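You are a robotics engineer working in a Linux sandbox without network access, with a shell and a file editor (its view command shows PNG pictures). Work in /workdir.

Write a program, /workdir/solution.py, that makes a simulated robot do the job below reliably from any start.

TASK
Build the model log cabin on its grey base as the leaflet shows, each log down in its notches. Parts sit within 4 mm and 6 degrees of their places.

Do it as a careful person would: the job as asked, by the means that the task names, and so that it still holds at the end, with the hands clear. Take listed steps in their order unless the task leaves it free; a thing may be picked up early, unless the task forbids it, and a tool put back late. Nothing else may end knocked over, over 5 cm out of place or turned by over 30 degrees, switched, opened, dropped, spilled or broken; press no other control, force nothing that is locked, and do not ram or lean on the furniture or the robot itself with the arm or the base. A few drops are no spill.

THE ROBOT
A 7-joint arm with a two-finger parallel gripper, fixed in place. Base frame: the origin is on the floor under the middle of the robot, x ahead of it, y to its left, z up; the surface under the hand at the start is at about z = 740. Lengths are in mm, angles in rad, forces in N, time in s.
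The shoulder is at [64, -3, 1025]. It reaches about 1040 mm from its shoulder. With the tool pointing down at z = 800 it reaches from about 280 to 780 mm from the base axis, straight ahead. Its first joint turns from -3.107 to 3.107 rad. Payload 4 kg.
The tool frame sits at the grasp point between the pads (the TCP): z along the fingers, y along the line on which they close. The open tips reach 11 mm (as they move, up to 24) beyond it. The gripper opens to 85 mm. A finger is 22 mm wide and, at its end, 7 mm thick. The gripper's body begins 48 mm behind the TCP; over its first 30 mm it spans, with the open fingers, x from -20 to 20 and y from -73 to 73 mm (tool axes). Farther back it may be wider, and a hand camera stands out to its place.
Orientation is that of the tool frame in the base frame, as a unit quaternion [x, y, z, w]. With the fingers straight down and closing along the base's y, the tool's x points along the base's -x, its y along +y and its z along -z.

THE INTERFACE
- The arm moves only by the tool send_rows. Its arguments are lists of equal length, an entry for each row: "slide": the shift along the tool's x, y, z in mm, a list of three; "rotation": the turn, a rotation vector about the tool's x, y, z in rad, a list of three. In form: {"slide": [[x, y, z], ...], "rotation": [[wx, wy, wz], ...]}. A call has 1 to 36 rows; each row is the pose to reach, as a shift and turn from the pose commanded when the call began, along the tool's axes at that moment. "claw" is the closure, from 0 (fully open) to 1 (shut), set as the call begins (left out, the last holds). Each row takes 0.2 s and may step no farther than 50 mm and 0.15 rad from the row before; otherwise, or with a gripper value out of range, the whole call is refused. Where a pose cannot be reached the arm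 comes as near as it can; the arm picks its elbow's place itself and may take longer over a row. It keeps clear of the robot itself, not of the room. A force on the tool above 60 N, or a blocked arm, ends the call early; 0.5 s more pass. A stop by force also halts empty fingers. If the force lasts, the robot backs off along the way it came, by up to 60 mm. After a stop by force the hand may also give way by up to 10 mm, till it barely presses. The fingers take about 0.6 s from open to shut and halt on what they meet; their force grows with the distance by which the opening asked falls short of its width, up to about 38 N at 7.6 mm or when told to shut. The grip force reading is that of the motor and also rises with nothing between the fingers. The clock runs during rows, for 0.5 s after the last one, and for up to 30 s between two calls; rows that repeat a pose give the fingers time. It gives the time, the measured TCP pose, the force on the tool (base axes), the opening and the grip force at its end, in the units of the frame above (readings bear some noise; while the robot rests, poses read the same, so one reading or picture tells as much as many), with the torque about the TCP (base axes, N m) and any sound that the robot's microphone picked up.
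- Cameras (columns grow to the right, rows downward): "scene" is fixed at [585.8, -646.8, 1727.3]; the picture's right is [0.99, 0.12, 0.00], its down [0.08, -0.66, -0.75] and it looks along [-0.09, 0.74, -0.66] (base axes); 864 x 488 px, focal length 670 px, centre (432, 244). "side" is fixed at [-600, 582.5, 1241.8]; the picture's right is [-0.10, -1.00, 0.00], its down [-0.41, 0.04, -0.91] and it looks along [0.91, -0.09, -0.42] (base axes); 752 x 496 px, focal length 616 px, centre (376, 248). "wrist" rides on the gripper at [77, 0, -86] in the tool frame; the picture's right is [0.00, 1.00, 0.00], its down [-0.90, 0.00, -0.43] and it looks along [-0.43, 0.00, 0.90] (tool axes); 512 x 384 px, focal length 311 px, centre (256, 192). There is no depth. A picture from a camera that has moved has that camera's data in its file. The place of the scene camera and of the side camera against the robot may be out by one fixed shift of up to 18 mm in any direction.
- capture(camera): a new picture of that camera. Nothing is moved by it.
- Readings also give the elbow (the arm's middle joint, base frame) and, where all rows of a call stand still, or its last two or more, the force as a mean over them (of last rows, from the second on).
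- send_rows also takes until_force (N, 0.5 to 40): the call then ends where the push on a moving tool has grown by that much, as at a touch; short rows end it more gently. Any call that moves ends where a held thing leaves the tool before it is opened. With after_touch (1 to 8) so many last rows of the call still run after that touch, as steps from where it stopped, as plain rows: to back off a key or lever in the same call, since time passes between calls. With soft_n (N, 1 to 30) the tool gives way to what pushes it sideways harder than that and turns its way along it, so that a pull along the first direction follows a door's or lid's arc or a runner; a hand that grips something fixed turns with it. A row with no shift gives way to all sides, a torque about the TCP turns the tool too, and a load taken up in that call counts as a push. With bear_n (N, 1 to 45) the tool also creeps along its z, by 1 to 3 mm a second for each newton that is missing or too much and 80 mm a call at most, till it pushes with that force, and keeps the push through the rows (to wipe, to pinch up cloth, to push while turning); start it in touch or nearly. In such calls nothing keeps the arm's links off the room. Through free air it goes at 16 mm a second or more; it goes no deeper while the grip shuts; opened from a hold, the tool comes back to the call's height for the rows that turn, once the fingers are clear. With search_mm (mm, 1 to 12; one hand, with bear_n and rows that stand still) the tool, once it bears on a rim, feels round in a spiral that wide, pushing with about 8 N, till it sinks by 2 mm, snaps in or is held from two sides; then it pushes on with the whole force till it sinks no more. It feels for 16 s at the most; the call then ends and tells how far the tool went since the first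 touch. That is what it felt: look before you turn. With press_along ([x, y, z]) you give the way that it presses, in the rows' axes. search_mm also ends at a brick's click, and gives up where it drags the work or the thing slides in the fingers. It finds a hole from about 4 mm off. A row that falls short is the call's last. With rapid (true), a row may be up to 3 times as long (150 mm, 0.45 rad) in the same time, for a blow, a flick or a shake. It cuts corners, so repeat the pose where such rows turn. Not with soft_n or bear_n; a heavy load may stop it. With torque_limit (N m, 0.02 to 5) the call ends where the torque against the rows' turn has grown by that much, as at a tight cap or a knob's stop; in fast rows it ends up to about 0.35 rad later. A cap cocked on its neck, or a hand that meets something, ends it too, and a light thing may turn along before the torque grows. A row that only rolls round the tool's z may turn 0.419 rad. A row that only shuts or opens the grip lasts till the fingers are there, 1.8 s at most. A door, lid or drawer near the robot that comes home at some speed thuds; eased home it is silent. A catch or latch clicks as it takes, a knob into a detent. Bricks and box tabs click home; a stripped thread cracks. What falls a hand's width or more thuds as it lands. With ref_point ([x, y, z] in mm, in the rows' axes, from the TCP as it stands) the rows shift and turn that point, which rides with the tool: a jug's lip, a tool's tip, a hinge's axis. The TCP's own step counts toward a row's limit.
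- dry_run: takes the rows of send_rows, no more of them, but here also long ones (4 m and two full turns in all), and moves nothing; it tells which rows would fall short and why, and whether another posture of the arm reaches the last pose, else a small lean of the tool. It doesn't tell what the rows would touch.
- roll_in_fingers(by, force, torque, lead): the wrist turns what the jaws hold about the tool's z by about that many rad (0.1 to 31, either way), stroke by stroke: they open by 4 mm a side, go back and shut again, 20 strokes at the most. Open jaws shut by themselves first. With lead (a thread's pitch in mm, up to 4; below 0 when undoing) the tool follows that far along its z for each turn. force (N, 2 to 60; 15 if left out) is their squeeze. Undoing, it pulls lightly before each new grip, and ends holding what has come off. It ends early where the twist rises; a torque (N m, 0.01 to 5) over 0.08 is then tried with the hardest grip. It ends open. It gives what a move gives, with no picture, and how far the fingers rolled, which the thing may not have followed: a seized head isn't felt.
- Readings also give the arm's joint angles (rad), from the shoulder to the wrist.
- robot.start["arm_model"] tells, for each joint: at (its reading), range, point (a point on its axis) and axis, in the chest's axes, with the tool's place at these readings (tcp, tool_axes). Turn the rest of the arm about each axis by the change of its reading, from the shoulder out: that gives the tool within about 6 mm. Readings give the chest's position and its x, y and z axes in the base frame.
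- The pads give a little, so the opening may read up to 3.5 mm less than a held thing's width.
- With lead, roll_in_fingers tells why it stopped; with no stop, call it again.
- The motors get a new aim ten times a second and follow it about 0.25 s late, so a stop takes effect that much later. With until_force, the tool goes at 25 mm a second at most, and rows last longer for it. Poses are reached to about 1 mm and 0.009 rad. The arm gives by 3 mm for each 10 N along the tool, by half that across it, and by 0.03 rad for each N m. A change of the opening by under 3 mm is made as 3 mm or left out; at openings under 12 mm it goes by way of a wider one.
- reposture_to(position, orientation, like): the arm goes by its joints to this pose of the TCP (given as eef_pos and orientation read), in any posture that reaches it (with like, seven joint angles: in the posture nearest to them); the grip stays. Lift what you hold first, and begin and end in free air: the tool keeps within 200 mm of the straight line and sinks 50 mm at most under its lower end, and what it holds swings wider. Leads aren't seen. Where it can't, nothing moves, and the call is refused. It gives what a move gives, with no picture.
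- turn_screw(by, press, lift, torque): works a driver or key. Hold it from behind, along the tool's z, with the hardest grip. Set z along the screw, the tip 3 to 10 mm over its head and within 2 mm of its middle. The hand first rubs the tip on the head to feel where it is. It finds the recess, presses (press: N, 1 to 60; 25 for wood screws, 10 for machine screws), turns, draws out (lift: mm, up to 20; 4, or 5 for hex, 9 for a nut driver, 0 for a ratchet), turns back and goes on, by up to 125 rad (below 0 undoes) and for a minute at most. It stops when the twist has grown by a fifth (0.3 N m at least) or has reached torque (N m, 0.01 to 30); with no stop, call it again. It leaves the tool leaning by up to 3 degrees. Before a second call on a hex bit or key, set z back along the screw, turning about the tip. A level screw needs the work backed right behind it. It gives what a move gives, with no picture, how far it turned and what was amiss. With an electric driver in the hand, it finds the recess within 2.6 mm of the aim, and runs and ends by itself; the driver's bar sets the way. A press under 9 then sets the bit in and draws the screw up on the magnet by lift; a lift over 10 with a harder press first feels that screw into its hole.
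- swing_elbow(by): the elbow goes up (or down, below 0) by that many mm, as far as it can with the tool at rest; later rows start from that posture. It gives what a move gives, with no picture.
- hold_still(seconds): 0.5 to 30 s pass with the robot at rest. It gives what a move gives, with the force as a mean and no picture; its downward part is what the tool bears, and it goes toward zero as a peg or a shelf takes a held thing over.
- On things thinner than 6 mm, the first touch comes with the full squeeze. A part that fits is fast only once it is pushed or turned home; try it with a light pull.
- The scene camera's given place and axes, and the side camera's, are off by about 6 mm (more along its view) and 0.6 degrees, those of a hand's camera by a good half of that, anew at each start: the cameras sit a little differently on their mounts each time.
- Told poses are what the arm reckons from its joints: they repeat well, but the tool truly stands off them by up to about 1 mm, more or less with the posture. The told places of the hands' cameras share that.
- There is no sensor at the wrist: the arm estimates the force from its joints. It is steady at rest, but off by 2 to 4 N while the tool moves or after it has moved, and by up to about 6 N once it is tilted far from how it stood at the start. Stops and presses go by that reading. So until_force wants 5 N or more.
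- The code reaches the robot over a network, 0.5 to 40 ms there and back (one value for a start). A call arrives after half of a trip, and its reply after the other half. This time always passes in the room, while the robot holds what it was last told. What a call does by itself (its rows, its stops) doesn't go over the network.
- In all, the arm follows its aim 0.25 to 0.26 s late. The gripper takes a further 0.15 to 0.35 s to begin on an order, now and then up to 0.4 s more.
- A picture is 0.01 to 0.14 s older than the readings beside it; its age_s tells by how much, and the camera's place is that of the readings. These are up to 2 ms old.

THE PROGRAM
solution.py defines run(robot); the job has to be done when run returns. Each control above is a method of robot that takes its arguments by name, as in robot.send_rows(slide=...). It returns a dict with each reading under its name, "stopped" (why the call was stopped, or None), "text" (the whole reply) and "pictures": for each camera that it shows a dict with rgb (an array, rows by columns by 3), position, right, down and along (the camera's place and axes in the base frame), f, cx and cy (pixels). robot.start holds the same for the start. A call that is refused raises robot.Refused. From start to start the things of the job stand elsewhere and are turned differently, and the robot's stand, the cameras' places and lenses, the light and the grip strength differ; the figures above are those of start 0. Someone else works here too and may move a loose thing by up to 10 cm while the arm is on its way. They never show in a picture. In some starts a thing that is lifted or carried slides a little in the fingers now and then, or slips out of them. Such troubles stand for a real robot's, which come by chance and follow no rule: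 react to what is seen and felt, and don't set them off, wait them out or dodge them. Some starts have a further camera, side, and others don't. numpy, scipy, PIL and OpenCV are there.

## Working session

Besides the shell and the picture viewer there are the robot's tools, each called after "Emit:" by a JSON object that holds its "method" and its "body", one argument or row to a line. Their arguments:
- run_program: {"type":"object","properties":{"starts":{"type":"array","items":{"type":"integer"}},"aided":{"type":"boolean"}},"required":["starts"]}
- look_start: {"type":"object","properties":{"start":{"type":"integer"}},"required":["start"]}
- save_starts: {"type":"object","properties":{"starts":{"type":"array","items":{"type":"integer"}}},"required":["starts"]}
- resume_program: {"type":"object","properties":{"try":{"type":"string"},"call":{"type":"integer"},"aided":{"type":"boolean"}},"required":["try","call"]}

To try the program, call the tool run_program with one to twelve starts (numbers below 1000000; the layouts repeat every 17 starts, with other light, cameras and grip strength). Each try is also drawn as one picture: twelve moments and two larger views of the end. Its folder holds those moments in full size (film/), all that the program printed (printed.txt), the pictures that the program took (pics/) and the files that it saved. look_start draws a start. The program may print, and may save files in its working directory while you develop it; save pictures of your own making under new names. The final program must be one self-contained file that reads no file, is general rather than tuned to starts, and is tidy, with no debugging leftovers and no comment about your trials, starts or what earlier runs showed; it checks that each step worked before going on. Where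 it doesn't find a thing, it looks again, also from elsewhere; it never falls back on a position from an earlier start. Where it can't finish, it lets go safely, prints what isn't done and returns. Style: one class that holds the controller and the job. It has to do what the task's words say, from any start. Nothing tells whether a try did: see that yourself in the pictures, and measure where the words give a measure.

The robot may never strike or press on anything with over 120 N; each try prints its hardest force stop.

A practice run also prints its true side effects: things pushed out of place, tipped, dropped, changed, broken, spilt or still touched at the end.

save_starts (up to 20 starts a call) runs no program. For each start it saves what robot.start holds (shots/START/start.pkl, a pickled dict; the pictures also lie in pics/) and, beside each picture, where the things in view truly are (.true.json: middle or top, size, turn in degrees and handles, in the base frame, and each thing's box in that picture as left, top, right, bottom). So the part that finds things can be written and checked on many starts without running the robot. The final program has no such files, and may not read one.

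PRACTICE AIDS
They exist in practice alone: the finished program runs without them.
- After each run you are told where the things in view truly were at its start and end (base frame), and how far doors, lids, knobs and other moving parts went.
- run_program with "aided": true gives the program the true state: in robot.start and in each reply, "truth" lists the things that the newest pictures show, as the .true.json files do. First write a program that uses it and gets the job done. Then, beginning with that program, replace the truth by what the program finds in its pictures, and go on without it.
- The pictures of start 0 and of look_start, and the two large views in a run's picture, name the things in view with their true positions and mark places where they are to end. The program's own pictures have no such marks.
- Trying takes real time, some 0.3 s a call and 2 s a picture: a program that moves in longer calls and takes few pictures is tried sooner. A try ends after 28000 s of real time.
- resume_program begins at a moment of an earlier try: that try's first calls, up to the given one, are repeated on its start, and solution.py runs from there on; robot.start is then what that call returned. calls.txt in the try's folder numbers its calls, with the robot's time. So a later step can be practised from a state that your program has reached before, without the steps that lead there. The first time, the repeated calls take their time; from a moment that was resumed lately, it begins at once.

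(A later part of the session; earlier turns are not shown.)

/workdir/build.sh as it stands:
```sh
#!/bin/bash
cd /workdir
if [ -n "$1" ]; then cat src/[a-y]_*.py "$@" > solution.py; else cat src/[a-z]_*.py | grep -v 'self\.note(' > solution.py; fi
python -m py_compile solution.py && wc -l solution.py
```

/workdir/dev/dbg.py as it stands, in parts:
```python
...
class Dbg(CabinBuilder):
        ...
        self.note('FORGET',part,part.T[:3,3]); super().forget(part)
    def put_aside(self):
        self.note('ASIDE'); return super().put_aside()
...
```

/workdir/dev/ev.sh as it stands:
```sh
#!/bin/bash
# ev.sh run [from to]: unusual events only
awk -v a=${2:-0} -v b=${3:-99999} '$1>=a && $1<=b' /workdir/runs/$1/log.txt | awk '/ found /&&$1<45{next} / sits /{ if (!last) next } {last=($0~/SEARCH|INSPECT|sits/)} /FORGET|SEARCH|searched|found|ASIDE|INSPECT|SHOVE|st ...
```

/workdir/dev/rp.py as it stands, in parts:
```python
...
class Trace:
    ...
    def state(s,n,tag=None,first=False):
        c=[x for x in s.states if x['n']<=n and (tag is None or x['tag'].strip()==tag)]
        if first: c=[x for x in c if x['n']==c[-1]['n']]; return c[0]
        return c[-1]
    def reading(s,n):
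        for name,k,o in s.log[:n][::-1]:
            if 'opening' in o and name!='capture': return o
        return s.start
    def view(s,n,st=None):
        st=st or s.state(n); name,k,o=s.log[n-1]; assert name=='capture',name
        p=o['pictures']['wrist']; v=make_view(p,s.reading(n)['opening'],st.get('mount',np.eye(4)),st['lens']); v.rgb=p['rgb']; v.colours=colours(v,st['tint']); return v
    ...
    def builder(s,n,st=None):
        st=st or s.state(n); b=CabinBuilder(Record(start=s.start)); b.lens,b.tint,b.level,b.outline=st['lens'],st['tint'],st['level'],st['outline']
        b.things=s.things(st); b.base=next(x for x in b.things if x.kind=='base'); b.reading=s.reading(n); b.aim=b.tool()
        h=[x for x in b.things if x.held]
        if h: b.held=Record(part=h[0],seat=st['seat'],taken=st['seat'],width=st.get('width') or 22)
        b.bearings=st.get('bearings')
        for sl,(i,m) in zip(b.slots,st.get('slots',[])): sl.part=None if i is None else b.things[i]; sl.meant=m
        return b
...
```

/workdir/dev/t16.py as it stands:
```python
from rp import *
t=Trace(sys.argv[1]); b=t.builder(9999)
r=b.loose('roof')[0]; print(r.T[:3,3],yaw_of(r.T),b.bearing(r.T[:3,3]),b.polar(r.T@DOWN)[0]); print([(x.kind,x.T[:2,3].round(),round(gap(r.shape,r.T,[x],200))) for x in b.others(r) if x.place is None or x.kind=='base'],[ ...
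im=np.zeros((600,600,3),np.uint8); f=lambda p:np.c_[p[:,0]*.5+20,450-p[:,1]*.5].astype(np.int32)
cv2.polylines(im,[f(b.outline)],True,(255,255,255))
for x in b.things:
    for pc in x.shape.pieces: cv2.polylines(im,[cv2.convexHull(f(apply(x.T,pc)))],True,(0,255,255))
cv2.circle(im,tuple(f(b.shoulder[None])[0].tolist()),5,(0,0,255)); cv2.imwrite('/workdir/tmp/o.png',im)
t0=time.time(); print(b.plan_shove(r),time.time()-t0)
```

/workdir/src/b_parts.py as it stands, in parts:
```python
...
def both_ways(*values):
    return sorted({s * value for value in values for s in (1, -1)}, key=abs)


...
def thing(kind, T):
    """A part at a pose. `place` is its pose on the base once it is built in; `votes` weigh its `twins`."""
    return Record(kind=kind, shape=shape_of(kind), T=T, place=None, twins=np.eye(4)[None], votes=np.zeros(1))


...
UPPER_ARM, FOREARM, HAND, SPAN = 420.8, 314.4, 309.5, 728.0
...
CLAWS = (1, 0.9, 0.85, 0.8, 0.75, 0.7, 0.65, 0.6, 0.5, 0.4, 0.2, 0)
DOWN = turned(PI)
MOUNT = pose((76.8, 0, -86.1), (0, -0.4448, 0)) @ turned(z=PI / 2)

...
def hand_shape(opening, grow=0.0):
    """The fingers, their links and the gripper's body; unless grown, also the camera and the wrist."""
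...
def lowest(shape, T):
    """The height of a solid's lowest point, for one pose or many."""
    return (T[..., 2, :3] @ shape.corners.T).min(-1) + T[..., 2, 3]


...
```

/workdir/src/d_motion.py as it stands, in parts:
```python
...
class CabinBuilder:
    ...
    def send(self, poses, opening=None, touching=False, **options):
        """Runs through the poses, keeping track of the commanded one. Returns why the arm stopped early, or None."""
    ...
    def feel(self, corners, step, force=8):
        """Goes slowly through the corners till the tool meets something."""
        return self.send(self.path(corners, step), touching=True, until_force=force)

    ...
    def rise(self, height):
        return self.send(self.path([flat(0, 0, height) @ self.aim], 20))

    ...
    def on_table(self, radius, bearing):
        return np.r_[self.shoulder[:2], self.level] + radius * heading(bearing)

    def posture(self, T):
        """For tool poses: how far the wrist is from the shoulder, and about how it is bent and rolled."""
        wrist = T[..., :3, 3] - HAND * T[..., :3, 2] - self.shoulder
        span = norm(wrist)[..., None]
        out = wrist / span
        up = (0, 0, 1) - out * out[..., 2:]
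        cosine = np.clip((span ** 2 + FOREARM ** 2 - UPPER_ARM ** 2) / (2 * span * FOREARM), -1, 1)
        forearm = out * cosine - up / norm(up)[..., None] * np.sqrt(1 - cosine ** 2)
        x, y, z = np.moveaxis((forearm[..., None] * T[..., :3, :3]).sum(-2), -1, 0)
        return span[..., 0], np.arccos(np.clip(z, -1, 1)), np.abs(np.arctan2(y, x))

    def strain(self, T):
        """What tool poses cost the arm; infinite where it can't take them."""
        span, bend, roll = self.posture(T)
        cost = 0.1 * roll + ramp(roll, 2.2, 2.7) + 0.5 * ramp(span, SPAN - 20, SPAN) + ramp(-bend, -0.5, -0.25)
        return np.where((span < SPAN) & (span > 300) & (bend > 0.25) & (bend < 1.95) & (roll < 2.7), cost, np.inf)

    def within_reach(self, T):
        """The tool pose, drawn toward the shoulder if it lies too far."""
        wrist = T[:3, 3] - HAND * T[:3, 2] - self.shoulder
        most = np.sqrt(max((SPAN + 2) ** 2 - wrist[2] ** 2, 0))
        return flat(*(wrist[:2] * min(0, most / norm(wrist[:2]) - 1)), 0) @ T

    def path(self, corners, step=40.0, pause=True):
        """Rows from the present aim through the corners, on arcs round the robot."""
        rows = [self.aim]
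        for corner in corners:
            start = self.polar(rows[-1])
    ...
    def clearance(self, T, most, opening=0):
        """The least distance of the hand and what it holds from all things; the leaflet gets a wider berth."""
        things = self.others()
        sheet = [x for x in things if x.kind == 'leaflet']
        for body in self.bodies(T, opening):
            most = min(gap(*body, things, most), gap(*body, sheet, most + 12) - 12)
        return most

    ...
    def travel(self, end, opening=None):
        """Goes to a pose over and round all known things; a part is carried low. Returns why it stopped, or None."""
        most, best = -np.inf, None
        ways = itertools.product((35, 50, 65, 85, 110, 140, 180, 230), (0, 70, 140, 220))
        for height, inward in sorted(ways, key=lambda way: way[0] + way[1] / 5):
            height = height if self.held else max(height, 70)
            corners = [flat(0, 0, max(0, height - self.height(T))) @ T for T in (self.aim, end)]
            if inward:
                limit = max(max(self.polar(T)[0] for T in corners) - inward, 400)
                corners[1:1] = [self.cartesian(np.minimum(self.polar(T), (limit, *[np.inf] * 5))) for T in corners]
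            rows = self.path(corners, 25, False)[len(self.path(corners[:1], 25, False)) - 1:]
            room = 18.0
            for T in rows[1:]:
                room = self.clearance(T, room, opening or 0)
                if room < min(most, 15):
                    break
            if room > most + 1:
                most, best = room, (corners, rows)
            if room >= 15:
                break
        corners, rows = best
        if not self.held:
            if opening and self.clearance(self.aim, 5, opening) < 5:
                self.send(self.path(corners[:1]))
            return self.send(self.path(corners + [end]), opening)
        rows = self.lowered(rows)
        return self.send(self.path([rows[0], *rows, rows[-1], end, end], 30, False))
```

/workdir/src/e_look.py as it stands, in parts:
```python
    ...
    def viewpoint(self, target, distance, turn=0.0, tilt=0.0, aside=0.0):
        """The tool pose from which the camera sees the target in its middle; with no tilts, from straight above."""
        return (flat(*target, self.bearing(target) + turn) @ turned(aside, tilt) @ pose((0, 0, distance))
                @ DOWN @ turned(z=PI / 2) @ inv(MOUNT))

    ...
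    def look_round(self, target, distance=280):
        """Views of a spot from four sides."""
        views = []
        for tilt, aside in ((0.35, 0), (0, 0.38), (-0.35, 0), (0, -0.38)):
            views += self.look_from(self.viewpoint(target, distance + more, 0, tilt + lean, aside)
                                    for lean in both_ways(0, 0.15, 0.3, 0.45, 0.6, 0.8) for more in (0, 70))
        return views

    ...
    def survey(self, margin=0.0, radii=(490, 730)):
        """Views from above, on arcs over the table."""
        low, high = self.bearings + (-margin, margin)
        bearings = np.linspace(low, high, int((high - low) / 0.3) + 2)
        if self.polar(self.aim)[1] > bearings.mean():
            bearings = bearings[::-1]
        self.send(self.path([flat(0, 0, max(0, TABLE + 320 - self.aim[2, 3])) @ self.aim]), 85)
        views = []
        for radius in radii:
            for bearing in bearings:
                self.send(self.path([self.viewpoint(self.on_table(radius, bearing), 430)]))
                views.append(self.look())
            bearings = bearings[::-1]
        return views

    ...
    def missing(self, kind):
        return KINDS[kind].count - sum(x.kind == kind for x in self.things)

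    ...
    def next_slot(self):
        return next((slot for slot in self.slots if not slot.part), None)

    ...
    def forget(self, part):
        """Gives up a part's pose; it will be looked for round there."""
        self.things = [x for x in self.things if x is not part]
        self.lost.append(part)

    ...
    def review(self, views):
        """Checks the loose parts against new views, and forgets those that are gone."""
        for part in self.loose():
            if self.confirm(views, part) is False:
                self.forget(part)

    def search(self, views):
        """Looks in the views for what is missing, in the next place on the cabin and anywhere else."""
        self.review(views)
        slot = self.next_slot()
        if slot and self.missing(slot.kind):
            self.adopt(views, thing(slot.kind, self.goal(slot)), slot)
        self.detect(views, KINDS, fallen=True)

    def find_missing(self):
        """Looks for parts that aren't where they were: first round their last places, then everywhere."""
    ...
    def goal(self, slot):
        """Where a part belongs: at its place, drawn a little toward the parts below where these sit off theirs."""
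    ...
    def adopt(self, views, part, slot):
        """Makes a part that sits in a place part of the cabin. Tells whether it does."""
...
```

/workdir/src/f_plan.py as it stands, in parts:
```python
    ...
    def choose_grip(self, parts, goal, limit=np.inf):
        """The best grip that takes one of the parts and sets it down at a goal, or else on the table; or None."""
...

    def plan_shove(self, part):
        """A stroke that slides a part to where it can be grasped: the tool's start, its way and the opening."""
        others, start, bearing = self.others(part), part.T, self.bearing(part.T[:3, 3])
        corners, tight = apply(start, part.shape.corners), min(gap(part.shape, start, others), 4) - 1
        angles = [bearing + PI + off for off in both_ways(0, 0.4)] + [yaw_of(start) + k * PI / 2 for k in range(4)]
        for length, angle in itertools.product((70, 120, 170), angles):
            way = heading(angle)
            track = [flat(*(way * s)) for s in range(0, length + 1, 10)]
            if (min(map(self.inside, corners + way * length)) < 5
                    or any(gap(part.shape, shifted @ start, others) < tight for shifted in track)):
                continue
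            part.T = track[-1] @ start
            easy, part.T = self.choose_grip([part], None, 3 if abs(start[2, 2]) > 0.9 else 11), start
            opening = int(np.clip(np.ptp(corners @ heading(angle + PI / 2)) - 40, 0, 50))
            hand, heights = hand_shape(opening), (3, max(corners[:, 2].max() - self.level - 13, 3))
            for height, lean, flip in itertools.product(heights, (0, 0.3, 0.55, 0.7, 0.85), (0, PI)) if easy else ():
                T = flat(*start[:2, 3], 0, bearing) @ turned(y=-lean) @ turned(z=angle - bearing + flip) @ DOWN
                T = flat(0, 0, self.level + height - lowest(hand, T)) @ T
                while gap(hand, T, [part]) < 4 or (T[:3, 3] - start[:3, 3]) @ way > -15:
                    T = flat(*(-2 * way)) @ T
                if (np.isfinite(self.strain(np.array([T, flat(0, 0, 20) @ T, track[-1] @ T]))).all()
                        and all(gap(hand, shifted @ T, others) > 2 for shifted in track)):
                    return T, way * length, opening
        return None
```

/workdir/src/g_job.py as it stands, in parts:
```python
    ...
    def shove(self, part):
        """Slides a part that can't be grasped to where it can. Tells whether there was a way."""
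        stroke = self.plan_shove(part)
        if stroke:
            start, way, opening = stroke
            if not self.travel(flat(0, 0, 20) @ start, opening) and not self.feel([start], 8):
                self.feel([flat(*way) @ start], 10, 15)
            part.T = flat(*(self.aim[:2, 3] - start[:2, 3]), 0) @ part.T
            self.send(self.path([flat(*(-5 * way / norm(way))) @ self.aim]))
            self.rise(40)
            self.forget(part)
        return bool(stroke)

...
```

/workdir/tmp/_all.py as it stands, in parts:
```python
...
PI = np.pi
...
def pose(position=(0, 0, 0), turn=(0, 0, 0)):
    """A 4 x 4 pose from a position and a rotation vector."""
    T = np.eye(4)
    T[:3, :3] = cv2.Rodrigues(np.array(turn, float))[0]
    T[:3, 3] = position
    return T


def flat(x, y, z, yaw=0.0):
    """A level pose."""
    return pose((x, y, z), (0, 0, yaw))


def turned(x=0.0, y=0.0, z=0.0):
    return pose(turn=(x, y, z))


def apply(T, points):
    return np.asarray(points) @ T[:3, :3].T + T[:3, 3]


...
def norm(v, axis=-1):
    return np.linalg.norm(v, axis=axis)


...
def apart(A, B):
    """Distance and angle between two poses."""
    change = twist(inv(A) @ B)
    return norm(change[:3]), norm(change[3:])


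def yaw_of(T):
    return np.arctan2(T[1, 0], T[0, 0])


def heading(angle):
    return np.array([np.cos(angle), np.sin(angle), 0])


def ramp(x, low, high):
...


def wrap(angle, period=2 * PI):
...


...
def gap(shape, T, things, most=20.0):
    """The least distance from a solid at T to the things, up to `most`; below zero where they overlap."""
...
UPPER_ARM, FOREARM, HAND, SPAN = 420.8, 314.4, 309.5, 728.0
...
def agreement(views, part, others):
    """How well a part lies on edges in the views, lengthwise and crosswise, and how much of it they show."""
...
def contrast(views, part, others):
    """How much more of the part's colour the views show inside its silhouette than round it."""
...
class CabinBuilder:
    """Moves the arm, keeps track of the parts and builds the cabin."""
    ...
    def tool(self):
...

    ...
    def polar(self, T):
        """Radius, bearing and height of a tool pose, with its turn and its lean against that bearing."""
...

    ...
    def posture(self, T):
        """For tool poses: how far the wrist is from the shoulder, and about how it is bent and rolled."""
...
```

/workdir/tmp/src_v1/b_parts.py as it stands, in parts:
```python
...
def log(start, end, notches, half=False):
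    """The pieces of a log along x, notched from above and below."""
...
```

```bash
cd /workdir/dev && grep send ../runs/010_start8/log.txt | awk '{s=$0; gsub(/[\[\]]/," ",s); split(s,a," "); if ($4=="None" && (a[6]^2+a[7]^2+a[8]^2)>60) print}' | head -8 | cut -c1-130; cat > t18.py <<'E'
from rp import *
def P(o): return pose(o['eef_pos'],Rotation.from_quat(o['orientation']).as_rotvec())
t=Trace(sys.argv[1]); b=t.builder(9999)
for n in map(int,sys.argv[2:]):
    name,k,o=t.log[n-1]; print(n,o['stopped'],len(k['slide']),np.array(b.posture(P(o))),np.array(o['joint angles']),b.polar(P(o))); print(o['text'][:300])
E
python t18.py 010_start8 213 215 217
```

```text
233 352s    send None err [ 11.32 -10.85   6.59  -4.34  -4.63  -0.95] F [-0.9, -0.2, 0.9] open 84.8
243 371s    send None err [ 10.84 -12.21   8.03  -3.96  -4.39  -1.12] F [-1.2, 0.1, 2.0] open 85.2
253 388s    send None err [ 11.2  -11.89   6.8   -3.93  -4.62  -0.96] F [-0.7, -1.5, 0.6] open 84.8
263 407s    send None err [ 10.71 -11.5    7.41  -4.21  -4.47  -1.19] F [1.1, -0.3, 2.0] open 85.2
273 426s    send None err [ 11.83 -11.52   6.95  -3.99  -4.7   -0.87] F [-0.7, -0.9, 2.0] open 84.8
283 447s    send None err [ 10.11 -12.31   7.5   -4.05  -4.45  -0.87] F [-0.9, -1.2, 0.4] open 85.2
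293 465s    send None err [ 12.04 -12.39   7.1   -3.82  -4.43  -1.21] F [-1.0, 0.2, 0.8] open 84.8
303 482s    send None err [ 11.36 -11.6    7.03  -4.17  -4.7   -1.11] F [-1.1, -0.1, 1.9] open 85.2
213 None 11 [314.21   0.67   1.4 ] [-0.8   0.27  0.29  2.31 -1.07  0.74  1.47] [364.92  -0.57 906.7    0.08   0.43  -0.39]
t: 356.5
eef_pos: [368.3, -195.4, 906.7]
orientation: [0.931, -0.228, 0.249, -0.139]
ft_force: [-2.3, -1.0, 2.4]
mean force: [-2.23, -0.89, 2.55]
ft_torque: [-0.06, 0.01, -0.03]
opening: 85.2
gripper_force: 0.1
joint angles: [-0.796, 0.267, 0.286, 2.314, -1.072, 0.742, 1.468]
elbow: [135.1, -85.1, 1
215 None 10 [308.53   0.45   0.03] [-0.58 -0.13 -0.16  2.32 -0.07  0.46  0.07] [347.9   -0.39 987.6   -0.    -0.01  -0.5 ]
t: 359.6
eef_pos: [381.7, -132.7, 987.6]
orientation: [0.95, -0.19, 0.241, 0.05]
ft_force: [-1.1, 1.3, 0.2]
mean force: [-1.14, 1.3, 0.35]
ft_torque: [-0.34, -0.18, -0.25]
opening: 85.2
gripper_force: 0.0
joint angles: [-0.579, -0.131, -0.162, 2.318, -0.065, 0.456, 0.07]
elbow: [10.1, 26.1, 1442.1]

217 None 10 [314.57   0.67   1.39] [-0.14  0.3  -0.46  2.29  1.11  0.79 -1.5 ] [364.64  -0.22 907.    -0.08  -0.43  -0.39]
t: 363.0
eef_pos: [415.9, -79.8, 907.0]
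orientation: [0.948, -0.146, 0.176, 0.223]
ft_force: [-0.7, 0.7, -0.3]
mean force: [-0.75, 0.7, -0.34]
ft_torque: [-0.15, -0.22, -0.08]
opening: 85.2
gripper_force: 0.0
joint angles: [-0.136, 0.305, -0.456, 2.29, 1.108, 0.794, -1.497]
elbow: [182.1, -23.1, 142
```

```bash
cd /workdir/dev && python t18.py 010_start8 231 233 235 237 | grep -E "^2[0-9][0-9] "; python - <<'E'
from rp import *
t=Trace('010_start8'); print(t.log[232][2]['text'][:900])
E
```

```text
231 None 16 [440.8    0.82   0.  ] [-2.88 -0.51 -2.13  1.86 -0.56  0.97  0.6 ] [419.61  -0.39 920.7   -0.     0.    -0.09]
233 None 11 [337.84   0.61   1.05] [-3.06 -0.76 -1.56  2.2  -1.24  1.44  1.6 ] [376.68  -0.53 910.4    0.07   0.33  -0.33]
235 None 10 [309.87   0.46   0.02] [-2.34 -0.83 -0.95  2.3  -1.15  1.33  1.38] [347.99  -0.39 987.7   -0.     0.    -0.49]
237 None 10 [314.14   0.67   1.4 ] [-2.09 -1.38 -1.07  2.28 -1.25  1.25  1.03] [365.    -0.22 907.3   -0.09  -0.43  -0.39]
t: 410.6
eef_pos: [385.0, -190.6, 910.4]
orientation: [0.947, -0.224, 0.203, -0.11]
ft_force: [-0.9, -0.2, 0.9]
ft_torque: [-0.04, 0.02, -0.05]
opening: 84.8
gripper_force: 0.0
joint angles: [-3.056, -0.763, -1.564, 2.203, -1.237, 1.438, 1.6]
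elbow: [353.1, 37.0, 1324.1]
out of reach, approached as far as the arm can: row 7 (row 7: joint 1 at its end (1 is at the shoulder); short by 4.0 mm and 0.017 rad)
joints allow a turn about the tool's z of: [4.712, -1.396]
chest position: [0.1, 0.0, 1024.8]
chest axes: [[1.0, 0.0, 0.0], [0.0, 1.0, 0.0], [0.0, 0.0, 1.0]]
```

```bash
cd /workdir/dev && cat > t19.py <<'E'
from rp import *
def P(o): return pose(o['eef_pos'],Rotation.from_quat(o['orientation']).as_rotvec())
for run in sys.argv[1:]:
  t=Trace(run); b=CabinBuilder(Record(start=t.start)); R=[]
  for n,(name,k,o) in enumerate(t.log,1):
    if name=='send_rows':
        T=P(o); w=T[:3,3]-HAND*T[:3,2]-b.shoulder; s=norm(w); q2=PI/2-np.arcsin(w[2]/s)-np.arccos(np.clip((UPPER_ARM**2+s*s-FOREARM**2)/(2*UPPER_ARM*s),-1,1))
        q=np.array(o['joint angles']); R.append([n,q2,q[1],wrap(q[0]-np.arctan2(w[1],w[0])),q[2],q[4],o['elbow'][2]])
  R=np.array(R); print(run,'min q2 model',R[:,1].min().round(2),'survey',R[R[:,0]<30,1].min().round(2),'dev q1',np.percentile(abs(R[:,3]),[50,90,100]),'q3',np.percentile(abs(R[:,4]),[50,90,100]),'elbow',R[:,6].min())
  if len(sys.argv)==2: print(R[(R[:,0]>206)&(R[:,0]<240)])
E
python t19.py 010_start8; python t19.py 010_start0 010_start7 010_start9 009_start1 009_start10 009_start4 009_start5 008_start2 008_start3
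```

```text
010_start8 min q2 model -0.13 survey 0.06 dev q1 [0.35 2.37 2.68] q3 [0.7  1.4  2.31] elbow 1049.9
[[ 207.      0.53    0.7     0.62    1.     -0.66 1342.9 ]
 [ 209.      0.66    0.81    0.53    0.9    -0.72 1312.9 ]
 [ 211.      0.34    0.39    0.52    0.7    -0.35 1412.2 ]
 [ 213.      0.27    0.27    0.23    0.29   -1.07 1430.  ]
 [ 215.     -0.13   -0.13   -0.2    -0.16   -0.07 1442.1 ]
 [ 217.      0.27    0.3    -0.38   -0.46    1.11 1426.9 ]
 [ 219.      0.65    0.7    -0.24   -0.38    0.32 1349.1 ]
 [ 221.      0.35    0.48   -0.61   -0.84    0.48 1399.  ]
 [ 223.      0.27    0.63   -0.9    -1.28    0.27 1368.2 ]
 [ 225.     -0.13    0.19   -2.12   -2.19    0.38 1439.  ]
 [ 227.      0.26   -0.36   -2.56   -2.31    0.65 1416.9 ]
 [ 229.      0.65   -0.8    -2.68   -2.29   -0.69 1313.8 ]
 [ 231.      0.34   -0.51   -2.49   -2.13   -0.56 1389.  ]
 [ 233.      0.24   -0.76   -2.18   -1.56   -1.24 1324.1 ]
 [ 235.     -0.13   -0.83   -1.94   -0.95   -1.15 1304.  ]
 [ 237.      0.26   -1.38   -2.33   -1.07   -1.25 1099.9 ]
 [ 239.      0.65   -1.35   -2.48   -1.43   -1.34 1113.1 ]]
010_start0 min q2 model 0.07 survey 0.07 dev q1 [0.12 0.28 0.5 ] q3 [0.39 0.65 0.86] elbow 1135.9
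010_start7 min q2 model 0.06 survey 0.06 dev q1 [0.09 0.29 1.08] q3 [0.28 0.71 1.62] elbow 1088.1
010_start9 min q2 model 0.06 survey 0.06 dev q1 [0.12 0.28 0.6 ] q3 [0.34 0.6  1.04] elbow 1111.1
009_start1 min q2 model 0.07 survey 0.07 dev q1 [0.1  0.29 0.47] q3 [0.19 0.49 0.77] elbow 1159.0
009_start10 min q2 model 0.07 survey 0.07 dev q1 [0.1  0.32 0.63] q3 [0.2  0.53 0.77] elbow 1131.9
009_start4 min q2 model 0.06 survey 0.06 dev q1 [0.15 0.34 0.51] q3 [0.55 0.73 0.81] elbow 1111.2
009_start5 min q2 model 0.06 survey 0.06 dev q1 [0.21 0.46 0.63] q3 [0.53 0.86 1.04] elbow 1091.0
008_start2 min q2 model 0.07 survey 0.07 dev q1 [0.23 0.43 1.04] q3 [0.5  0.8  1.24] elbow 1115.9
008_start3 min q2 model -0.0 survey 0.06 dev q1 [0.15 0.33 0.87] q3 [0.34 0.68 0.95] elbow 1120.0
```

```bash
cd /workdir && cat > dev/ed.py <<'E'
def sub(f,a,b):
    f='/workdir/'+f; s=open(f).read(); assert s.count(a)==1,(f,s.count(a),a); open(f,'w').write(s.replace(a,b))
def between(f,a,z,b):
    f='/workdir/'+f; s=open(f).read(); assert s.count(a)==1,(f,s.count(a),a); i=s.index(a); j=s.index(z,i+1) if z else len(s); open(f,'w').write(s[:i]+b+s[j:])
E
cd dev && python - <<'E'
from ed import *
between('src/d_motion.py','    def posture(self, T):','    def within_reach','''    def posture(self, T):
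        """For tool poses, with the elbow up: the wrist's distance, bend and roll, and the elbow's place ahead and up."""
        wrist = T[..., :3, 3] - HAND * T[..., :3, 2] - self.shoulder
        span = norm(wrist)[..., None]
        out = wrist / span
        up = (0, 0, 1) - out * out[..., 2:]
        cosine = np.clip((span ** 2 + FOREARM ** 2 - UPPER_ARM ** 2) / (2 * span * FOREARM), -1, 1)
        forearm = out * cosine - up / norm(up)[..., None] * np.sqrt(1 - cosine ** 2)
        x, y, z = np.moveaxis((forearm[..., None] * T[..., :3, :3]).sum(-2), -1, 0)
        elbow = wrist - FOREARM * forearm
        return (span[..., 0], np.arccos(np.clip(z, -1, 1)), np.abs(np.arctan2(y, x)),
                (elbow * out)[..., :2].sum(-1) / norm(out[..., :2]), elbow[..., 2] + self.shoulder[2])

    def strain(self, T):
        """What tool poses cost the arm; infinite where it can't take them."""
        span, bend, roll, ahead, _ = self.posture(T)
        cost = 0.1 * roll + ramp(roll, 2.2, 2.7) + 0.5 * ramp(span, SPAN - 20, SPAN) + ramp(-bend, -0.5, -0.25)
        fine = (span < SPAN) & (span > 300) & (bend > 0.25) & (bend < 1.95) & (roll < 2.7) & (ahead > 60)
        return np.where(fine, cost, np.inf)

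    def raise_elbow(self):
        """Takes back the elbow's drift to the side."""
        sunk = self.posture(self.aim)[-1] - self.reading['elbow'][2]
        if sunk > 20:
            self.reading = self.robot.swing_elbow(by=float(sunk))

''')
sub('src/d_motion.py','''        if not self.held:
            if opening and self.clearance(self.aim, 5, opening) < 5:
''','''        if not self.held:
            self.raise_elbow()
            if opening and self.clearance(self.aim, 5, opening) < 5:
''')
sub('src/e_look.py','''                self.send(self.path([self.viewpoint(self.on_table(radius, bearing), 430)]))
''','''                ways = [self.viewpoint(self.on_table(radius, bearing), 430, 0, tilt) for tilt in TILTS]
                self.send(self.path([min(ways, key=lambda T: np.isinf(self.strain(T)))]))
''')
sub('src/e_look.py','''for lean in both_ways(0, 0.15, 0.3, 0.45, 0.6, 0.8) for more in (0, 70))''','''for lean in TILTS for more in (0, 70))''')
sub('src/b_parts.py','''DOWN = turned(PI)
''','''TILTS = both_ways(0, 0.1, 0.2, 0.32, 0.45, 0.6, 0.8)
DOWN = turned(PI)
''')
between('src/f_plan.py','    def plan_shove(self, part):',None,'''    def stroke(self, part, angle, length):
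        """How the finger tips can slide a part along a heading: the tool's poses on the way and the opening, or None."""
        way, bearing, corners = heading(angle), self.bearing(part.T[:3, 3]), apply(part.T, part.shape.corners)
        opening = int(np.clip(np.ptp(corners @ heading(angle + PI / 2)) - 40, 0, 30))
        hand, shares, others = hand_shape(opening), np.linspace(0, 1, 9), self.others(part)
        for height, lean, flip in itertools.product((self.level + 3, max(corners[:, 2].max() - 13, self.level + 3)),
                                                    (0, 0.3, 0.55, 0.7, 0.78, 0.85), (0, PI)):
            tools = [flat(*(part.T[:3, 3] + way * length * share), bearing) @ turned(y=min(length * share / 450 - lean, 0))
                     @ turned(z=angle - bearing + flip) @ DOWN for share in shares]
            tools = np.array([flat(0, 0, height - lowest(hand, T)) @ T for T in tools])
            while gap(hand, tools[0], [part]) < 4 or (tools[0, :3, 3] - part.T[:3, 3]) @ way > -15:
                tools = flat(*(-2 * way)) @ tools
            if (np.isfinite(self.strain(np.array([flat(0, 0, 20) @ tools[0], *tools]))).all()
                    and all(gap(hand, T, others) > 2 for T in tools)):
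                return list(tools), opening
        return None

    def plan_shove(self, part):
        """The stroke that slides a part to where it is grasped best, or None."""
        others, start, best, limit = self.others(part), part.T, None, 14
        tight = min(gap(part.shape, start, others), 4) - 1
        angles = [self.bearing(start[:3, 3]) + PI + off for off in both_ways(0, 0.3, 0.6)]
        for length, angle in itertools.product((60, 90, 120, 170), angles + [yaw_of(start) + k * PI / 2 for k in range(4)]):
            track = [flat(*(heading(angle) * s)) @ start for s in range(0, length + 1, 10)]
            if (min(map(self.inside, apply(track[-1], part.shape.corners))) > 5
                    and all(gap(part.shape, T, others) > tight for T in track)):
                part.T = track[-1]
                grip, part.T = self.choose_grip([part], None, limit - length / 70), start
                stroke = grip and self.stroke(part, angle, length)
                if stroke:
                    best, limit = stroke, grip.cost + length / 70
        return best
''')
between('src/g_job.py','            start, way, opening = stroke','            self.forget(part)\n        return bool','''            tools, opening = stroke
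            if not self.travel(flat(0, 0, 20) @ tools[0], opening) and not self.feel(tools[:1], 8):
                self.send(self.path(tools[1:], 10, False), touching=True, until_force=15)
            way = (tools[-1] - tools[0])[:3, 3] * (1, 1, 0)
            part.T = flat(*(self.aim[:2, 3] - tools[0][:2, 3]), 0) @ part.T
            self.send(self.path([flat(*(-5 * way / norm(way))) @ self.aim]))
            self.rise(40)
''')
sub('src/e_look.py','''        if slot and self.missing(slot.kind):
            self.adopt(views, thing(slot.kind, self.goal(slot)), slot)
''','''        if slot and self.missing(slot.kind):
            part = thing(slot.kind, self.goal(slot))
            if agreement(views, part, self.others())[1] > len(part.shape.points) and contrast(views, part, self.others()) > 0.1:
                self.adopt(views, part, slot)
''')
E
python t16.py 010_start0 | tail -12 | cut -c1-150; cat > t20.py <<'E'
from rp import *
for run,ns in (('010_start9',(441,263,277,291)),('010_start8',(218,228))):
  t=Trace(run)
  for n in ns:
    st=t.state(n,'SEARCH'); b=t.builder(n,st); V=[t.view(m,st) for m in range(n-6,n+1) if t.log[m-1][0]=='capture']
    slot=b.next_slot(); p=thing(slot.kind,b.goal(slot)); print(run,n,p.kind,len(V),len(p.shape.points),agreement(V,p,b.others()),contrast(V,p,b.others()))
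for r in (400,430,490,520,600,730,770): print(r,[t for t in TILTS if np.isfinite(b.strain(b.viewpoint(b.on_table(r,.5),430,0,t)))][:2])
E
python t20.py
```

```text
       [  0.75,  -0.32,   0.58, 824.64],
       [  0.61,  -0.  ,  -0.79, 818.64],
       [  0.  ,   0.  ,   0.  ,   1.  ]]), array([[  0.26,   0.95,   0.19, 336.75],
       [  0.77,  -0.32,   0.56, 813.99],
       [  0.59,  -0.  ,  -0.81, 818.76],
       [  0.  ,   0.  ,   0.  ,   1.  ]]), array([[  0.26,   0.95,   0.18, 333.13],
       [  0.78,  -0.32,   0.54, 803.34],
       [  0.57,  -0.  ,  -0.82, 818.86],
       [  0.  ,   0.  ,   0.  ,   1.  ]]), array([[  0.27,   0.95,   0.18, 329.51],
       [  0.79,  -0.32,   0.52, 792.68],
       [  0.55,  -0.  ,  -0.84, 818.95],
       [  0.  ,   0.  ,   0.  ,   1.  ]])], 30) 1.051008939743042
010_start9 441 gable 4 580 (np.float64(0.38156069118126246), np.float64(1292.2845072874056)) 0.8600391120418389
010_start9 263 cross log 4 384 (np.float64(0.6340082900462721), np.float64(2.481775272977514)) 0.0
010_start9 277 cross log 4 384 (np.float64(0.0), np.float64(0.0)) 0.0
010_start9 291 cross log 4 384 (np.float64(0.0), np.float64(0.0)) 0.0
010_start8 218 long log 4 472 (np.float64(0.1235237720159808), np.float64(129.70653933156447)) -0.0033233427905001653
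010_start8 228 long log 4 472 (np.float64(0.10546626869640409), np.float64(126.37434217373996)) -0.0033957198136302623
400 [0.32, 0.45]
430 [0.2, 0.32]
490 [0.1, 0.2]
520 [0.1, 0.2]
600 [0, 0.1]
730 [0, 0.1]
770 [0, -0.1]
```

```bash
cd /workdir/dev && python - <<'E'
from ed import *
sub('src/e_look.py','''            part = thing(slot.kind, self.goal(slot))
            if agreement(views, part, self.others())[1] > len(part.shape.points) and contrast(views, part, self.others()) > 0.1:
''','''            part, others = thing(slot.kind, self.goal(slot)), self.others()
            if agreement(views, part, others)[1] > len(part.shape.points) / 2 and contrast(views, part, others) > 0.1:
''')
sub('dev/dbg.py','''    def put_aside(self):''','''    def raise_elbow(self):
        n=self.robot.n; e=self.reading['elbow'][2]; T=self.tool(); super().raise_elbow()
        if self.robot.n>n: self.out('  elbow',e,self.reading['elbow'][2],self.posture(self.aim)[-1],apart(T,self.tool())[0],self.reading['stopped'])
    def put_aside(self):''')
E
cd .. && ./build.sh dev/dbg.py
```

```text
1570 solution.py
```

Emit:
{"method": "run_program", "body": {
  "starts": [0,8,9,11,12,13],
  "aided": true
}}

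```text
start 0: the program ran to its end; ended at 705 s after 402 calls; force stops 0; side effects: none; picture: runs/012_start0/film.png
truly, at the start (base frame, mm): cabin base middle [448.0, 519.0, 752.0], turned -45.0 degrees; cabin door middle [336.0, 424.0, 767.0], turned -39.0 degrees; cross log middle [216.0, 511.0, 751.0], turned -135.0 degrees; cross log middle [206.0, 590.0, 751.0], turned 42.0 degrees; long log middle [454.0, 205.0, 751.0], turned 125.0 degrees; short log middle [781.0, 212.0, 751.0], turned -148.0 degrees; short log middle [566.0, 262.0, 751.0], turned -11.0 degrees; cross log middle [120.0, 590.0, 751.0], turned -140.0 degrees; cross log middle [83.0, 635.0, 751.0], turned 44.0 degrees; long log middle [494.0, 251.0, 751.0], turned -44.0 degrees; short log middle [548.0, 118.0, 751.0], turned -136.0 degrees; short log middle [698.0, 160.0, 751.0], turned -76.0 degrees; cross log middle [71.0, 701.0, 751.0], turned 49.0 degrees; cross log middle [32.0, 822.0, 751.0], turned -110.0 degrees; long log middle [624.0, 372.0, 751.0], turned 136.0 degrees; long log middle [725.0, 69.0, 751.0], turned -145.0 degrees
truly, at the end (base frame, mm): cabin base middle [448.0, 519.0, 752.0], turned -45.0 degrees; cabin door middle [419.0, 489.0, 781.0], turned -45.0 degrees; cross log middle [403.0, 573.0, 765.0], turned -135.0 degrees; cross log middle [502.0, 474.0, 765.0], turned 45.0 degrees; long log middle [419.0, 489.0, 820.0], turned -45.0 degrees; short log middle [461.0, 448.0, 798.0], turned -45.0 degrees; short log middle [377.0, 532.0, 776.0], turned 135.0 degrees; cross log middle [403.0, 573.0, 787.0], turned -135.0 degrees; cross log middle [502.0, 474.0, 787.0], turned 45.0 degrees; long log middle [487.0, 557.0, 798.0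], turned 135.0 degrees; short log middle [461.0, 448.0, 776.0], turned -45.0 degrees; short log middle [377.0, 531.0, 798.0], turned 135.0 degrees; cross log middle [403.0, 572.0, 809.0], turned 45.0 degrees; cross log middle [502.0, 474.0, 809.0], turned -135.0 degrees; long log middle [487.0, 557.0, 776.0], turned -45.0 degrees; long log middle [486.0, 557.0, 820.0], turned 135.0 degrees
The cabin is built.

start 8: the program ran to its end; ended at 905 s after 453 calls; force stops 0; side effects: none; picture: runs/012_start8/film.png
truly, at the start (base frame, mm): cabin base middle [562.0, 102.0, 752.0], turned -97.0 degrees; cabin door middle [426.0, -9.0, 767.0], turned -100.0 degrees; cross log middle [389.0, 210.0, 751.0], turned -63.0 degrees; cross log middle [438.0, 333.0, 751.0], turned 0.0 degrees; long log middle [380.0, -111.0, 751.0], turned -90.0 degrees; short log middle [375.0, -355.0, 751.0], turned -23.0 degrees; short log middle [566.0, -316.0, 751.0], turned 115.0 degrees; cross log middle [416.0, 382.0, 751.0], turned 3.0 degrees; cross log middle [410.0, 474.0, 751.0], turned -28.0 degrees; long log middle [422.0, -150.0, 751.0], turned -90.0 degrees; short log middle [468.0, -232.0, 751.0], turned -82.0 degrees; short log middle [726.0, 5.0, 751.0], turned -104.0 degrees; cross log middle [613.0, 528.0, 751.0], turned -34.0 degrees; cross log middle [483.0, 609.0, 751.0], turned 78.0 degrees; long log middle [577.0, -140.0, 751.0], turned -93.0 degrees; long log middle [524.0, -149.0, 751.0], turned -96.0 degrees
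truly, at the end (base frame, mm): cabin base middle [562.0, 102.0, 752.0], turned -97.0 degrees; cabin door middle [521.0, 108.0, 781.0], turned -96.0 degrees; cross log middle [577.0, 172.0, 765.0], turned 173.0 degrees; cross log middle [560.0, 33.0, 765.0], turned -6.0 degrees; long log middle [380.0, -111.0, 751.0], turned -90.0 degrees; short log middle [514.0, 48.0, 798.0], turned -96.0 degrees; short log middle [528.0, 167.0, 798.0], turned 84.0 degrees; cross log middle [576.0, 171.0, 787.0], turned -6.0 degrees; cross log middle [560.0, 33.0, 787.0], turned -7.0 degrees; long log middle [422.0, -150.0, 751.0], turned -90.0 degrees; short log middle [514.0, 49.0, 776.0], turned -97.0 degrees; short log middle [528.0, 166.0, 776.0], turned 84.0 degrees; cross log middle [613.0, 528.0, 751.0], turned -34.0 degrees; cross log middle [483.0, 609.0, 751.0], turned 78.0 degrees; long log middle [616.0, 97.0, 776.0], turned 83.0 degrees; long log middle [524.0, -149.0, 751.0], turned -96.0 degrees
Not finished: the long log does not go into its place. Not in place: long log (step 5), cross log (step 6), cross log (step 6), long log (step 7), long log (step 7), gable (step 8), gable (step 8), beam (step 9), roof (step 10), chimney (step 11).

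start 9: the program ran to its end; ended at 680 s after 377 calls; force stops 0; side effects: none; picture: runs/012_start9/film.png
truly, at the start (base frame, mm): cabin base middle [514.0, 468.0, 752.0], turned -47.0 degrees; cabin door middle [356.0, 328.0, 767.0], turned -40.0 degrees; cross log middle [297.0, 476.0, 751.0], turned 48.0 degrees; cross log middle [222.0, 489.0, 751.0], turned 52.0 degrees; long log middle [511.0, 152.0, 751.0], turned -46.0 degrees; short log middle [653.0, -11.0, 751.0], turned -120.0 degrees; short log middle [769.0, -41.0, 751.0], turned 56.0 degrees; cross log middle [47.0, 738.0, 751.0], turned -147.0 degrees; cross log middle [234.0, 634.0, 751.0], turned 47.0 degrees; long log middle [565.0, 167.0, 751.0], turned -39.0 degrees; short log middle [807.0, 33.0, 751.0], turned -40.0 degrees; short log middle [882.0, 134.0, 751.0], turned 28.0 degrees; cross log middle [192.0, 665.0, 751.0], turned 46.0 degrees; cross log middle [118.0, 658.0, 751.0], turned 45.0 degrees; long log middle [603.0, 209.0, 751.0], turned -44.0 degrees; long log middle [647.0, 229.0, 751.0], turned -46.0 degrees
truly, at the end (base frame, mm): cabin base middle [514.0, 468.0, 752.0], turned -47.0 degrees; cabin door middle [483.0, 440.0, 781.0], turned 133.0 degrees; cross log middle [471.0, 523.0, 765.0], turned 43.0 degrees; cross log middle [566.0, 420.0, 765.0], turned 42.0 degrees; long log middle [554.0, 504.0, 798.0], turned -47.0 degrees; short log middle [442.0, 483.0, 776.0], turned 133.0 degrees; short log middle [523.0, 396.0, 798.0], turned -47.0 degrees; cross log middle [566.0, 420.0, 809.0], turned -137.0 degrees; cross log middle [471.0, 523.0, 787.0], turned 43.0 degrees; long log middle [554.0, 504.0, 776.0], turned -47.0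 degrees; short log middle [443.0, 482.0, 798.0], turned 133.0 degrees; short log middle [524.0, 396.0, 776.0], turned -47.0 degrees; cross log middle [566.0, 421.0, 787.0], turned 42.0 degrees; cross log middle [471.0, 523.0, 809.0], turned 43.0 degrees; long log middle [484.0, 439.0, 820.0], turned 133.0 degrees; long log middle [554.0, 504.0, 820.0], turned 132.0 degrees
Not finished: the gable cannot be grasped. Not in place: gable (step 8), beam (step 9), roof (step 10), chimney (step 11).

start 11: the program ran to its end; ended at 747 s after 338 calls; force stops 0; side effects: none; picture: runs/012_start11/film.png
truly, at the start (base frame, mm): cabin base middle [636.0, 86.0, 752.0], turned -83.0 degrees; cabin door middle [484.0, -55.0, 767.0], turned -101.0 degrees; cross log middle [549.0, 267.0, 751.0], turned 0.0 degrees; cross log middle [494.0, 332.0, 751.0], turned 3.0 degrees; long log middle [376.0, -193.0, 751.0], turned 88.0 degrees; short log middle [541.0, -339.0, 751.0], turned 75.0 degrees; short log middle [802.0, -207.0, 751.0], turned 50.0 degrees; cross log middle [493.0, 395.0, 751.0], turned 0.0 degrees; cross log middle [474.0, 442.0, 751.0], turned -6.0 degrees; long log middle [467.0, -204.0, 751.0], turned -83.0 degrees; short log middle [641.0, -387.0, 751.0], turned 110.0 degrees; short log middle [413.0, -394.0, 751.0], turned 104.0 degrees; cross log middle [465.0, 645.0, 751.0], turned 28.0 degrees; cross log middle [486.0, 530.0, 751.0], turned 25.0 degrees; long log middle [526.0, -150.0, 751.0], turned -90.0 degrees; long log middle [588.0, -183.0, 751.0], turned -93.0 degrees
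truly, at the end (base frame, mm): cabin base middle [636.0, 86.0, 752.0], turned -83.0 degrees; cabin door middle [593.0, 81.0, 781.0], turned -84.0 degrees; cross log middle [634.0, 157.0, 765.0], turned 7.0 degrees; cross log middle [650.0, 18.0, 765.0], turned 7.0 degrees; long log middle [376.0, -193.0, 751.0], turned 88.0 degrees; short log middle [588.0, 141.0, 776.0], turned 97.0 degrees; short log middle [807.0, -211.0, 751.0], turned 50.0 degrees; cross log middle [634.0, 157.0, 787.0], turned 7.0 degrees; cross log middle [650.0, 18.0, 787.0], turned 7.0 degrees; long log middle [467.0, -204.0, 751.0], turned -83.0 degrees; short log middle [601.0, 23.0, 776.0], turned -84.0 degrees; short log middle [587.0, 140.0, 798.0], turned 96.0 degrees; cross log middle [465.0, 645.0, 751.0], turned 28.0 degrees; cross log middle [486.0, 530.0, 751.0], turned 25.0 degrees; long log middle [689.0, 92.0, 776.0], turned 97.0 degrees; long log middle [588.0, -183.0, 751.0], turned -93.0 degrees
Not finished: the short log does not go into its place. Not in place: short log (step 5), long log (step 5), cross log (step 6), cross log (step 6), long log (step 7), long log (step 7), gable (step 8), gable (step 8), beam (step 9), roof (step 10), chimney (step 11).

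start 12: the program ran to its end; ended at 810 s after 470 calls; force stops 0; side effects: none; picture: runs/012_start12/film.png
truly, at the start (base frame, mm): cabin base middle [509.0, 446.0, 752.0], turned -47.0 degrees; cabin door middle [435.0, 332.0, 767.0], turned -61.0 degrees; cross log middle [299.0, 485.0, 751.0], turned 41.0 degrees; cross log middle [275.0, 534.0, 751.0], turned 41.0 degrees; long log middle [545.0, 118.0, 751.0], turned -45.0 degrees; short log middle [654.0, 8.0, 751.0], turned -59.0 degrees; short log middle [761.0, 88.0, 751.0], turned -150.0 degrees; cross log middle [222.0, 558.0, 751.0], turned 47.0 degrees; cross log middle [162.0, 570.0, 751.0], turned 45.0 degrees; long log middle [575.0, 168.0, 751.0], turned -43.0 degrees; short log middle [763.0, 12.0, 751.0], turned 34.0 degrees; short log middle [737.0, 414.0, 751.0], turned 5.0 degrees; cross log middle [134.0, 639.0, 751.0], turned 51.0 degrees; cross log middle [77.0, 659.0, 751.0], turned -134.0 degrees; long log middle [633.0, 197.0, 751.0], turned -36.0 degrees; long log middle [698.0, 240.0, 751.0], turned 139.0 degrees
truly, at the end (base frame, mm): cabin base middle [509.0, 446.0, 752.0], turned -47.0 degrees; cabin door middle [479.0, 417.0, 781.0], turned -47.0 degrees; cross log middle [466.0, 501.0, 765.0], turned 43.0 degrees; cross log middle [561.0, 399.0, 765.0], turned 43.0 degrees; long log middle [478.0, 416.0, 820.0], turned 133.0 degrees; short log middle [438.0, 460.0, 798.0], turned 133.0 degrees; short log middle [519.0, 374.0, 776.0], turned -47.0 degrees; cross log middle [466.0, 500.0, 787.0], turned 43.0 degrees; cross log middle [562.0, 399.0, 787.0], turned 43.0 degrees; long log middle [549.0, 482.0, 798.0], turned 133.0 degrees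; short log middle [520.0, 373.0, 798.0], turned -47.0 degrees; short log middle [438.0, 460.0, 776.0], turned 133.0 degrees; cross log middle [466.0, 500.0, 809.0], turned 43.0 degrees; cross log middle [562.0, 398.0, 809.0], turned -137.0 degrees; long log middle [549.0, 482.0, 776.0], turned 133.0 degrees; long log middle [548.0, 482.0, 820.0], turned 133.0 degrees
The cabin is built.

start 13: the program ran to its end; ended at 1165 s after 701 calls; force stops 0; side effects: none; picture: runs/012_start13/film.png
truly, at the start (base frame, mm): cabin base middle [477.0, 425.0, 752.0], turned -50.0 degrees; cabin door middle [381.0, 233.0, 767.0], turned -56.0 degrees; cross log middle [253.0, 423.0, 751.0], turned 45.0 degrees; cross log middle [204.0, 451.0, 751.0], turned 53.0 degrees; long log middle [494.0, 117.0, 751.0], turned -46.0 degrees; short log middle [637.0, 9.0, 751.0], turned 97.0 degrees; short log middle [894.0, 92.0, 751.0], turned 139.0 degrees; cross log middle [196.0, 514.0, 751.0], turned 44.0 degrees; cross log middle [141.0, 534.0, 751.0], turned 44.0 degrees; long log middle [536.0, 132.0, 751.0], turned -45.0 degrees; short log middle [663.0, -110.0, 751.0], turned -55.0 degrees; short log middle [790.0, -63.0, 751.0], turned -2.0 degrees; cross log middle [77.0, 624.0, 751.0], turned -165.0 degrees; cross log middle [-5.0, 692.0, 751.0], turned 41.0 degrees; long log middle [580.0, 196.0, 751.0], turned -40.0 degrees; long log middle [679.0, 215.0, 751.0], turned 119.0 degrees
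truly, at the end (base frame, mm): cabin base middle [477.0, 425.0, 752.0], turned -50.0 degrees; cabin door middle [445.0, 399.0, 781.0], turned -50.0 degrees; cross log middle [437.0, 483.0, 765.0], turned 40.0 degrees; cross log middle [527.0, 376.0, 765.0], turned 40.0 degrees; long log middle [444.0, 398.0, 820.0], turned 131.0 degrees; short log middle [407.0, 444.0, 776.0], turned 130.0 degrees; short log middle [483.0, 353.0, 798.0], turned -50.0 degrees; cross log middle [436.0, 483.0, 787.0], turned 40.0 degrees; cross log middle [527.0, 376.0, 787.0], turned 40.0 degrees; long log middle [517.0, 460.0, 820.0], turned 130.0 degrees; short log middle [483.0, 353.0, 776.0], turned -50.0 degrees; short log middle [406.0, 444.0, 798.0], turned 131.0 degrees; cross log middle [436.0, 482.0, 809.0], turned -140.0 degrees; cross log middle [526.0, 376.0, 809.0], turned 40.0 degrees; long log middle [518.0, 460.0, 776.0], turned 130.0 degrees; long log middle [518.0, 460.0, 798.0], turned -50.0 degrees
Not finished: the beam cannot be grasped. Not in place: beam (step 9), roof (step 10), chimney (step 11).
```

```bash
cd /workdir; for s in 0 12 9; do echo == $s; dev/ev.sh 012_start$s | head -24; done; grep elbow runs/012_start0/log.txt | head -5
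```

```text
== 0
300 FORGET gable [402.96 570.61 829.69]
308 SEARCH 4 ['gable']
308 searched []
324 FORGET gable [502.17 472.95 830.38]
332 SEARCH 4 ['gable']
332 FORGET beam [300.01 361.89 744.97]
332 searched ['beam']
340 SEARCH 4 ['beam']
340 found beam 0.31 [299.99 362.35 746.3 ] [-0. 0.11 0.99]
340 searched []
356 grip roof False None None None
356 SHOVE
361 FORGET roof [321.65 772.2 739.36]
369 SEARCH 4 ['roof']
369 found roof 0.6 [324.84 781.22 740.12] [-0.01 0. 1. ]
369 searched []
402 end [-0.09 -1.33 -3.76 6.53 1.47 -6.23] 738.89 705.1 []
== 12
90 SEARCH 24 ['chimney']
90 found chimney 0.36 [292.07 372.55 760.59] [-0.04 0.01 1. ]
90 searched []
175 stop 7: the force on the tool chang err [0.07 -2.43 -10.98 0.66 0.1 -0.18] F [0.2, -1.5, -0.1] o
177 FORGET long log [698.75 239.51 751.01]
185 SEARCH 4 ['long log']
185 found long log 0.5 [762.3 204.86 750.88] [0. 1. 0.]
185 searched []
218 FORGET cross log [467.29 501.2 786.9 ]
226 SEARCH 4 ['cross log']
226 FORGET beam [391.69 293.77 745.44]
226 searched ['beam']
234 SEARCH 4 ['beam']
234 found beam 0.41 [392.08 293.4 746.35] [0. 0.02 1. ]
234 searched []
348 grip long log False 5.37 0.0 32
356 ASIDE
364 FORGET beam [392.05 293.28 746.34]
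372 SEARCH 4 ['beam']
372 found beam 0.37 [392.03 293.35 745.57] [0. 0.02 1. ]
372 searched []
470 end [0.86 1.95 6.81 0.77 3.36 -6.17] 739.19 810.1 []
== 9
138 FORGET long log [553.46 503.05 774.67]
146 SEARCH 4 ['long log']
146 searched []
170 stop 29: the held thing left the to err [-106.25 -5.31 0.21 0.09 -0.29 -0.27] F [-0.6, -1.2, 0.3
170 FORGET cross log [483.57 351.47 815.88]
179 SEARCH 4 ['cross log']
179 found cross log 0.54 [448.85 322.88 758.78] [0.11 -0.01 0.99]
179 searched []
179 INSPECT
252 FORGET long log [553.06 502.58 796.85]
260 SEARCH 4 ['long log']
260 searched []
342 FORGET gable [470.76 522.05 831.12]
350 SEARCH 4 ['gable']
350 FORGET beam [270.47 337.18 744.53]
350 searched ['beam']
358 SEARCH 4 ['beam']
358 found beam 0.32 [271.43 337.57 746.04] [-0. 0.03 1. ]
358 searched []
366 stop 8: the held thing left the too err [86.4 162.45 45.13 7.64 13.59 75.99] F [-1.1, -1.3, -0.6
366 FORGET gable [749.08 363.65 820.13]
376 SEARCH 4 ['gable']
376 found gable 0.56 [802.9 374.85 750.38] [-0.01 0.99 -0.1 ]
376 searched []
```

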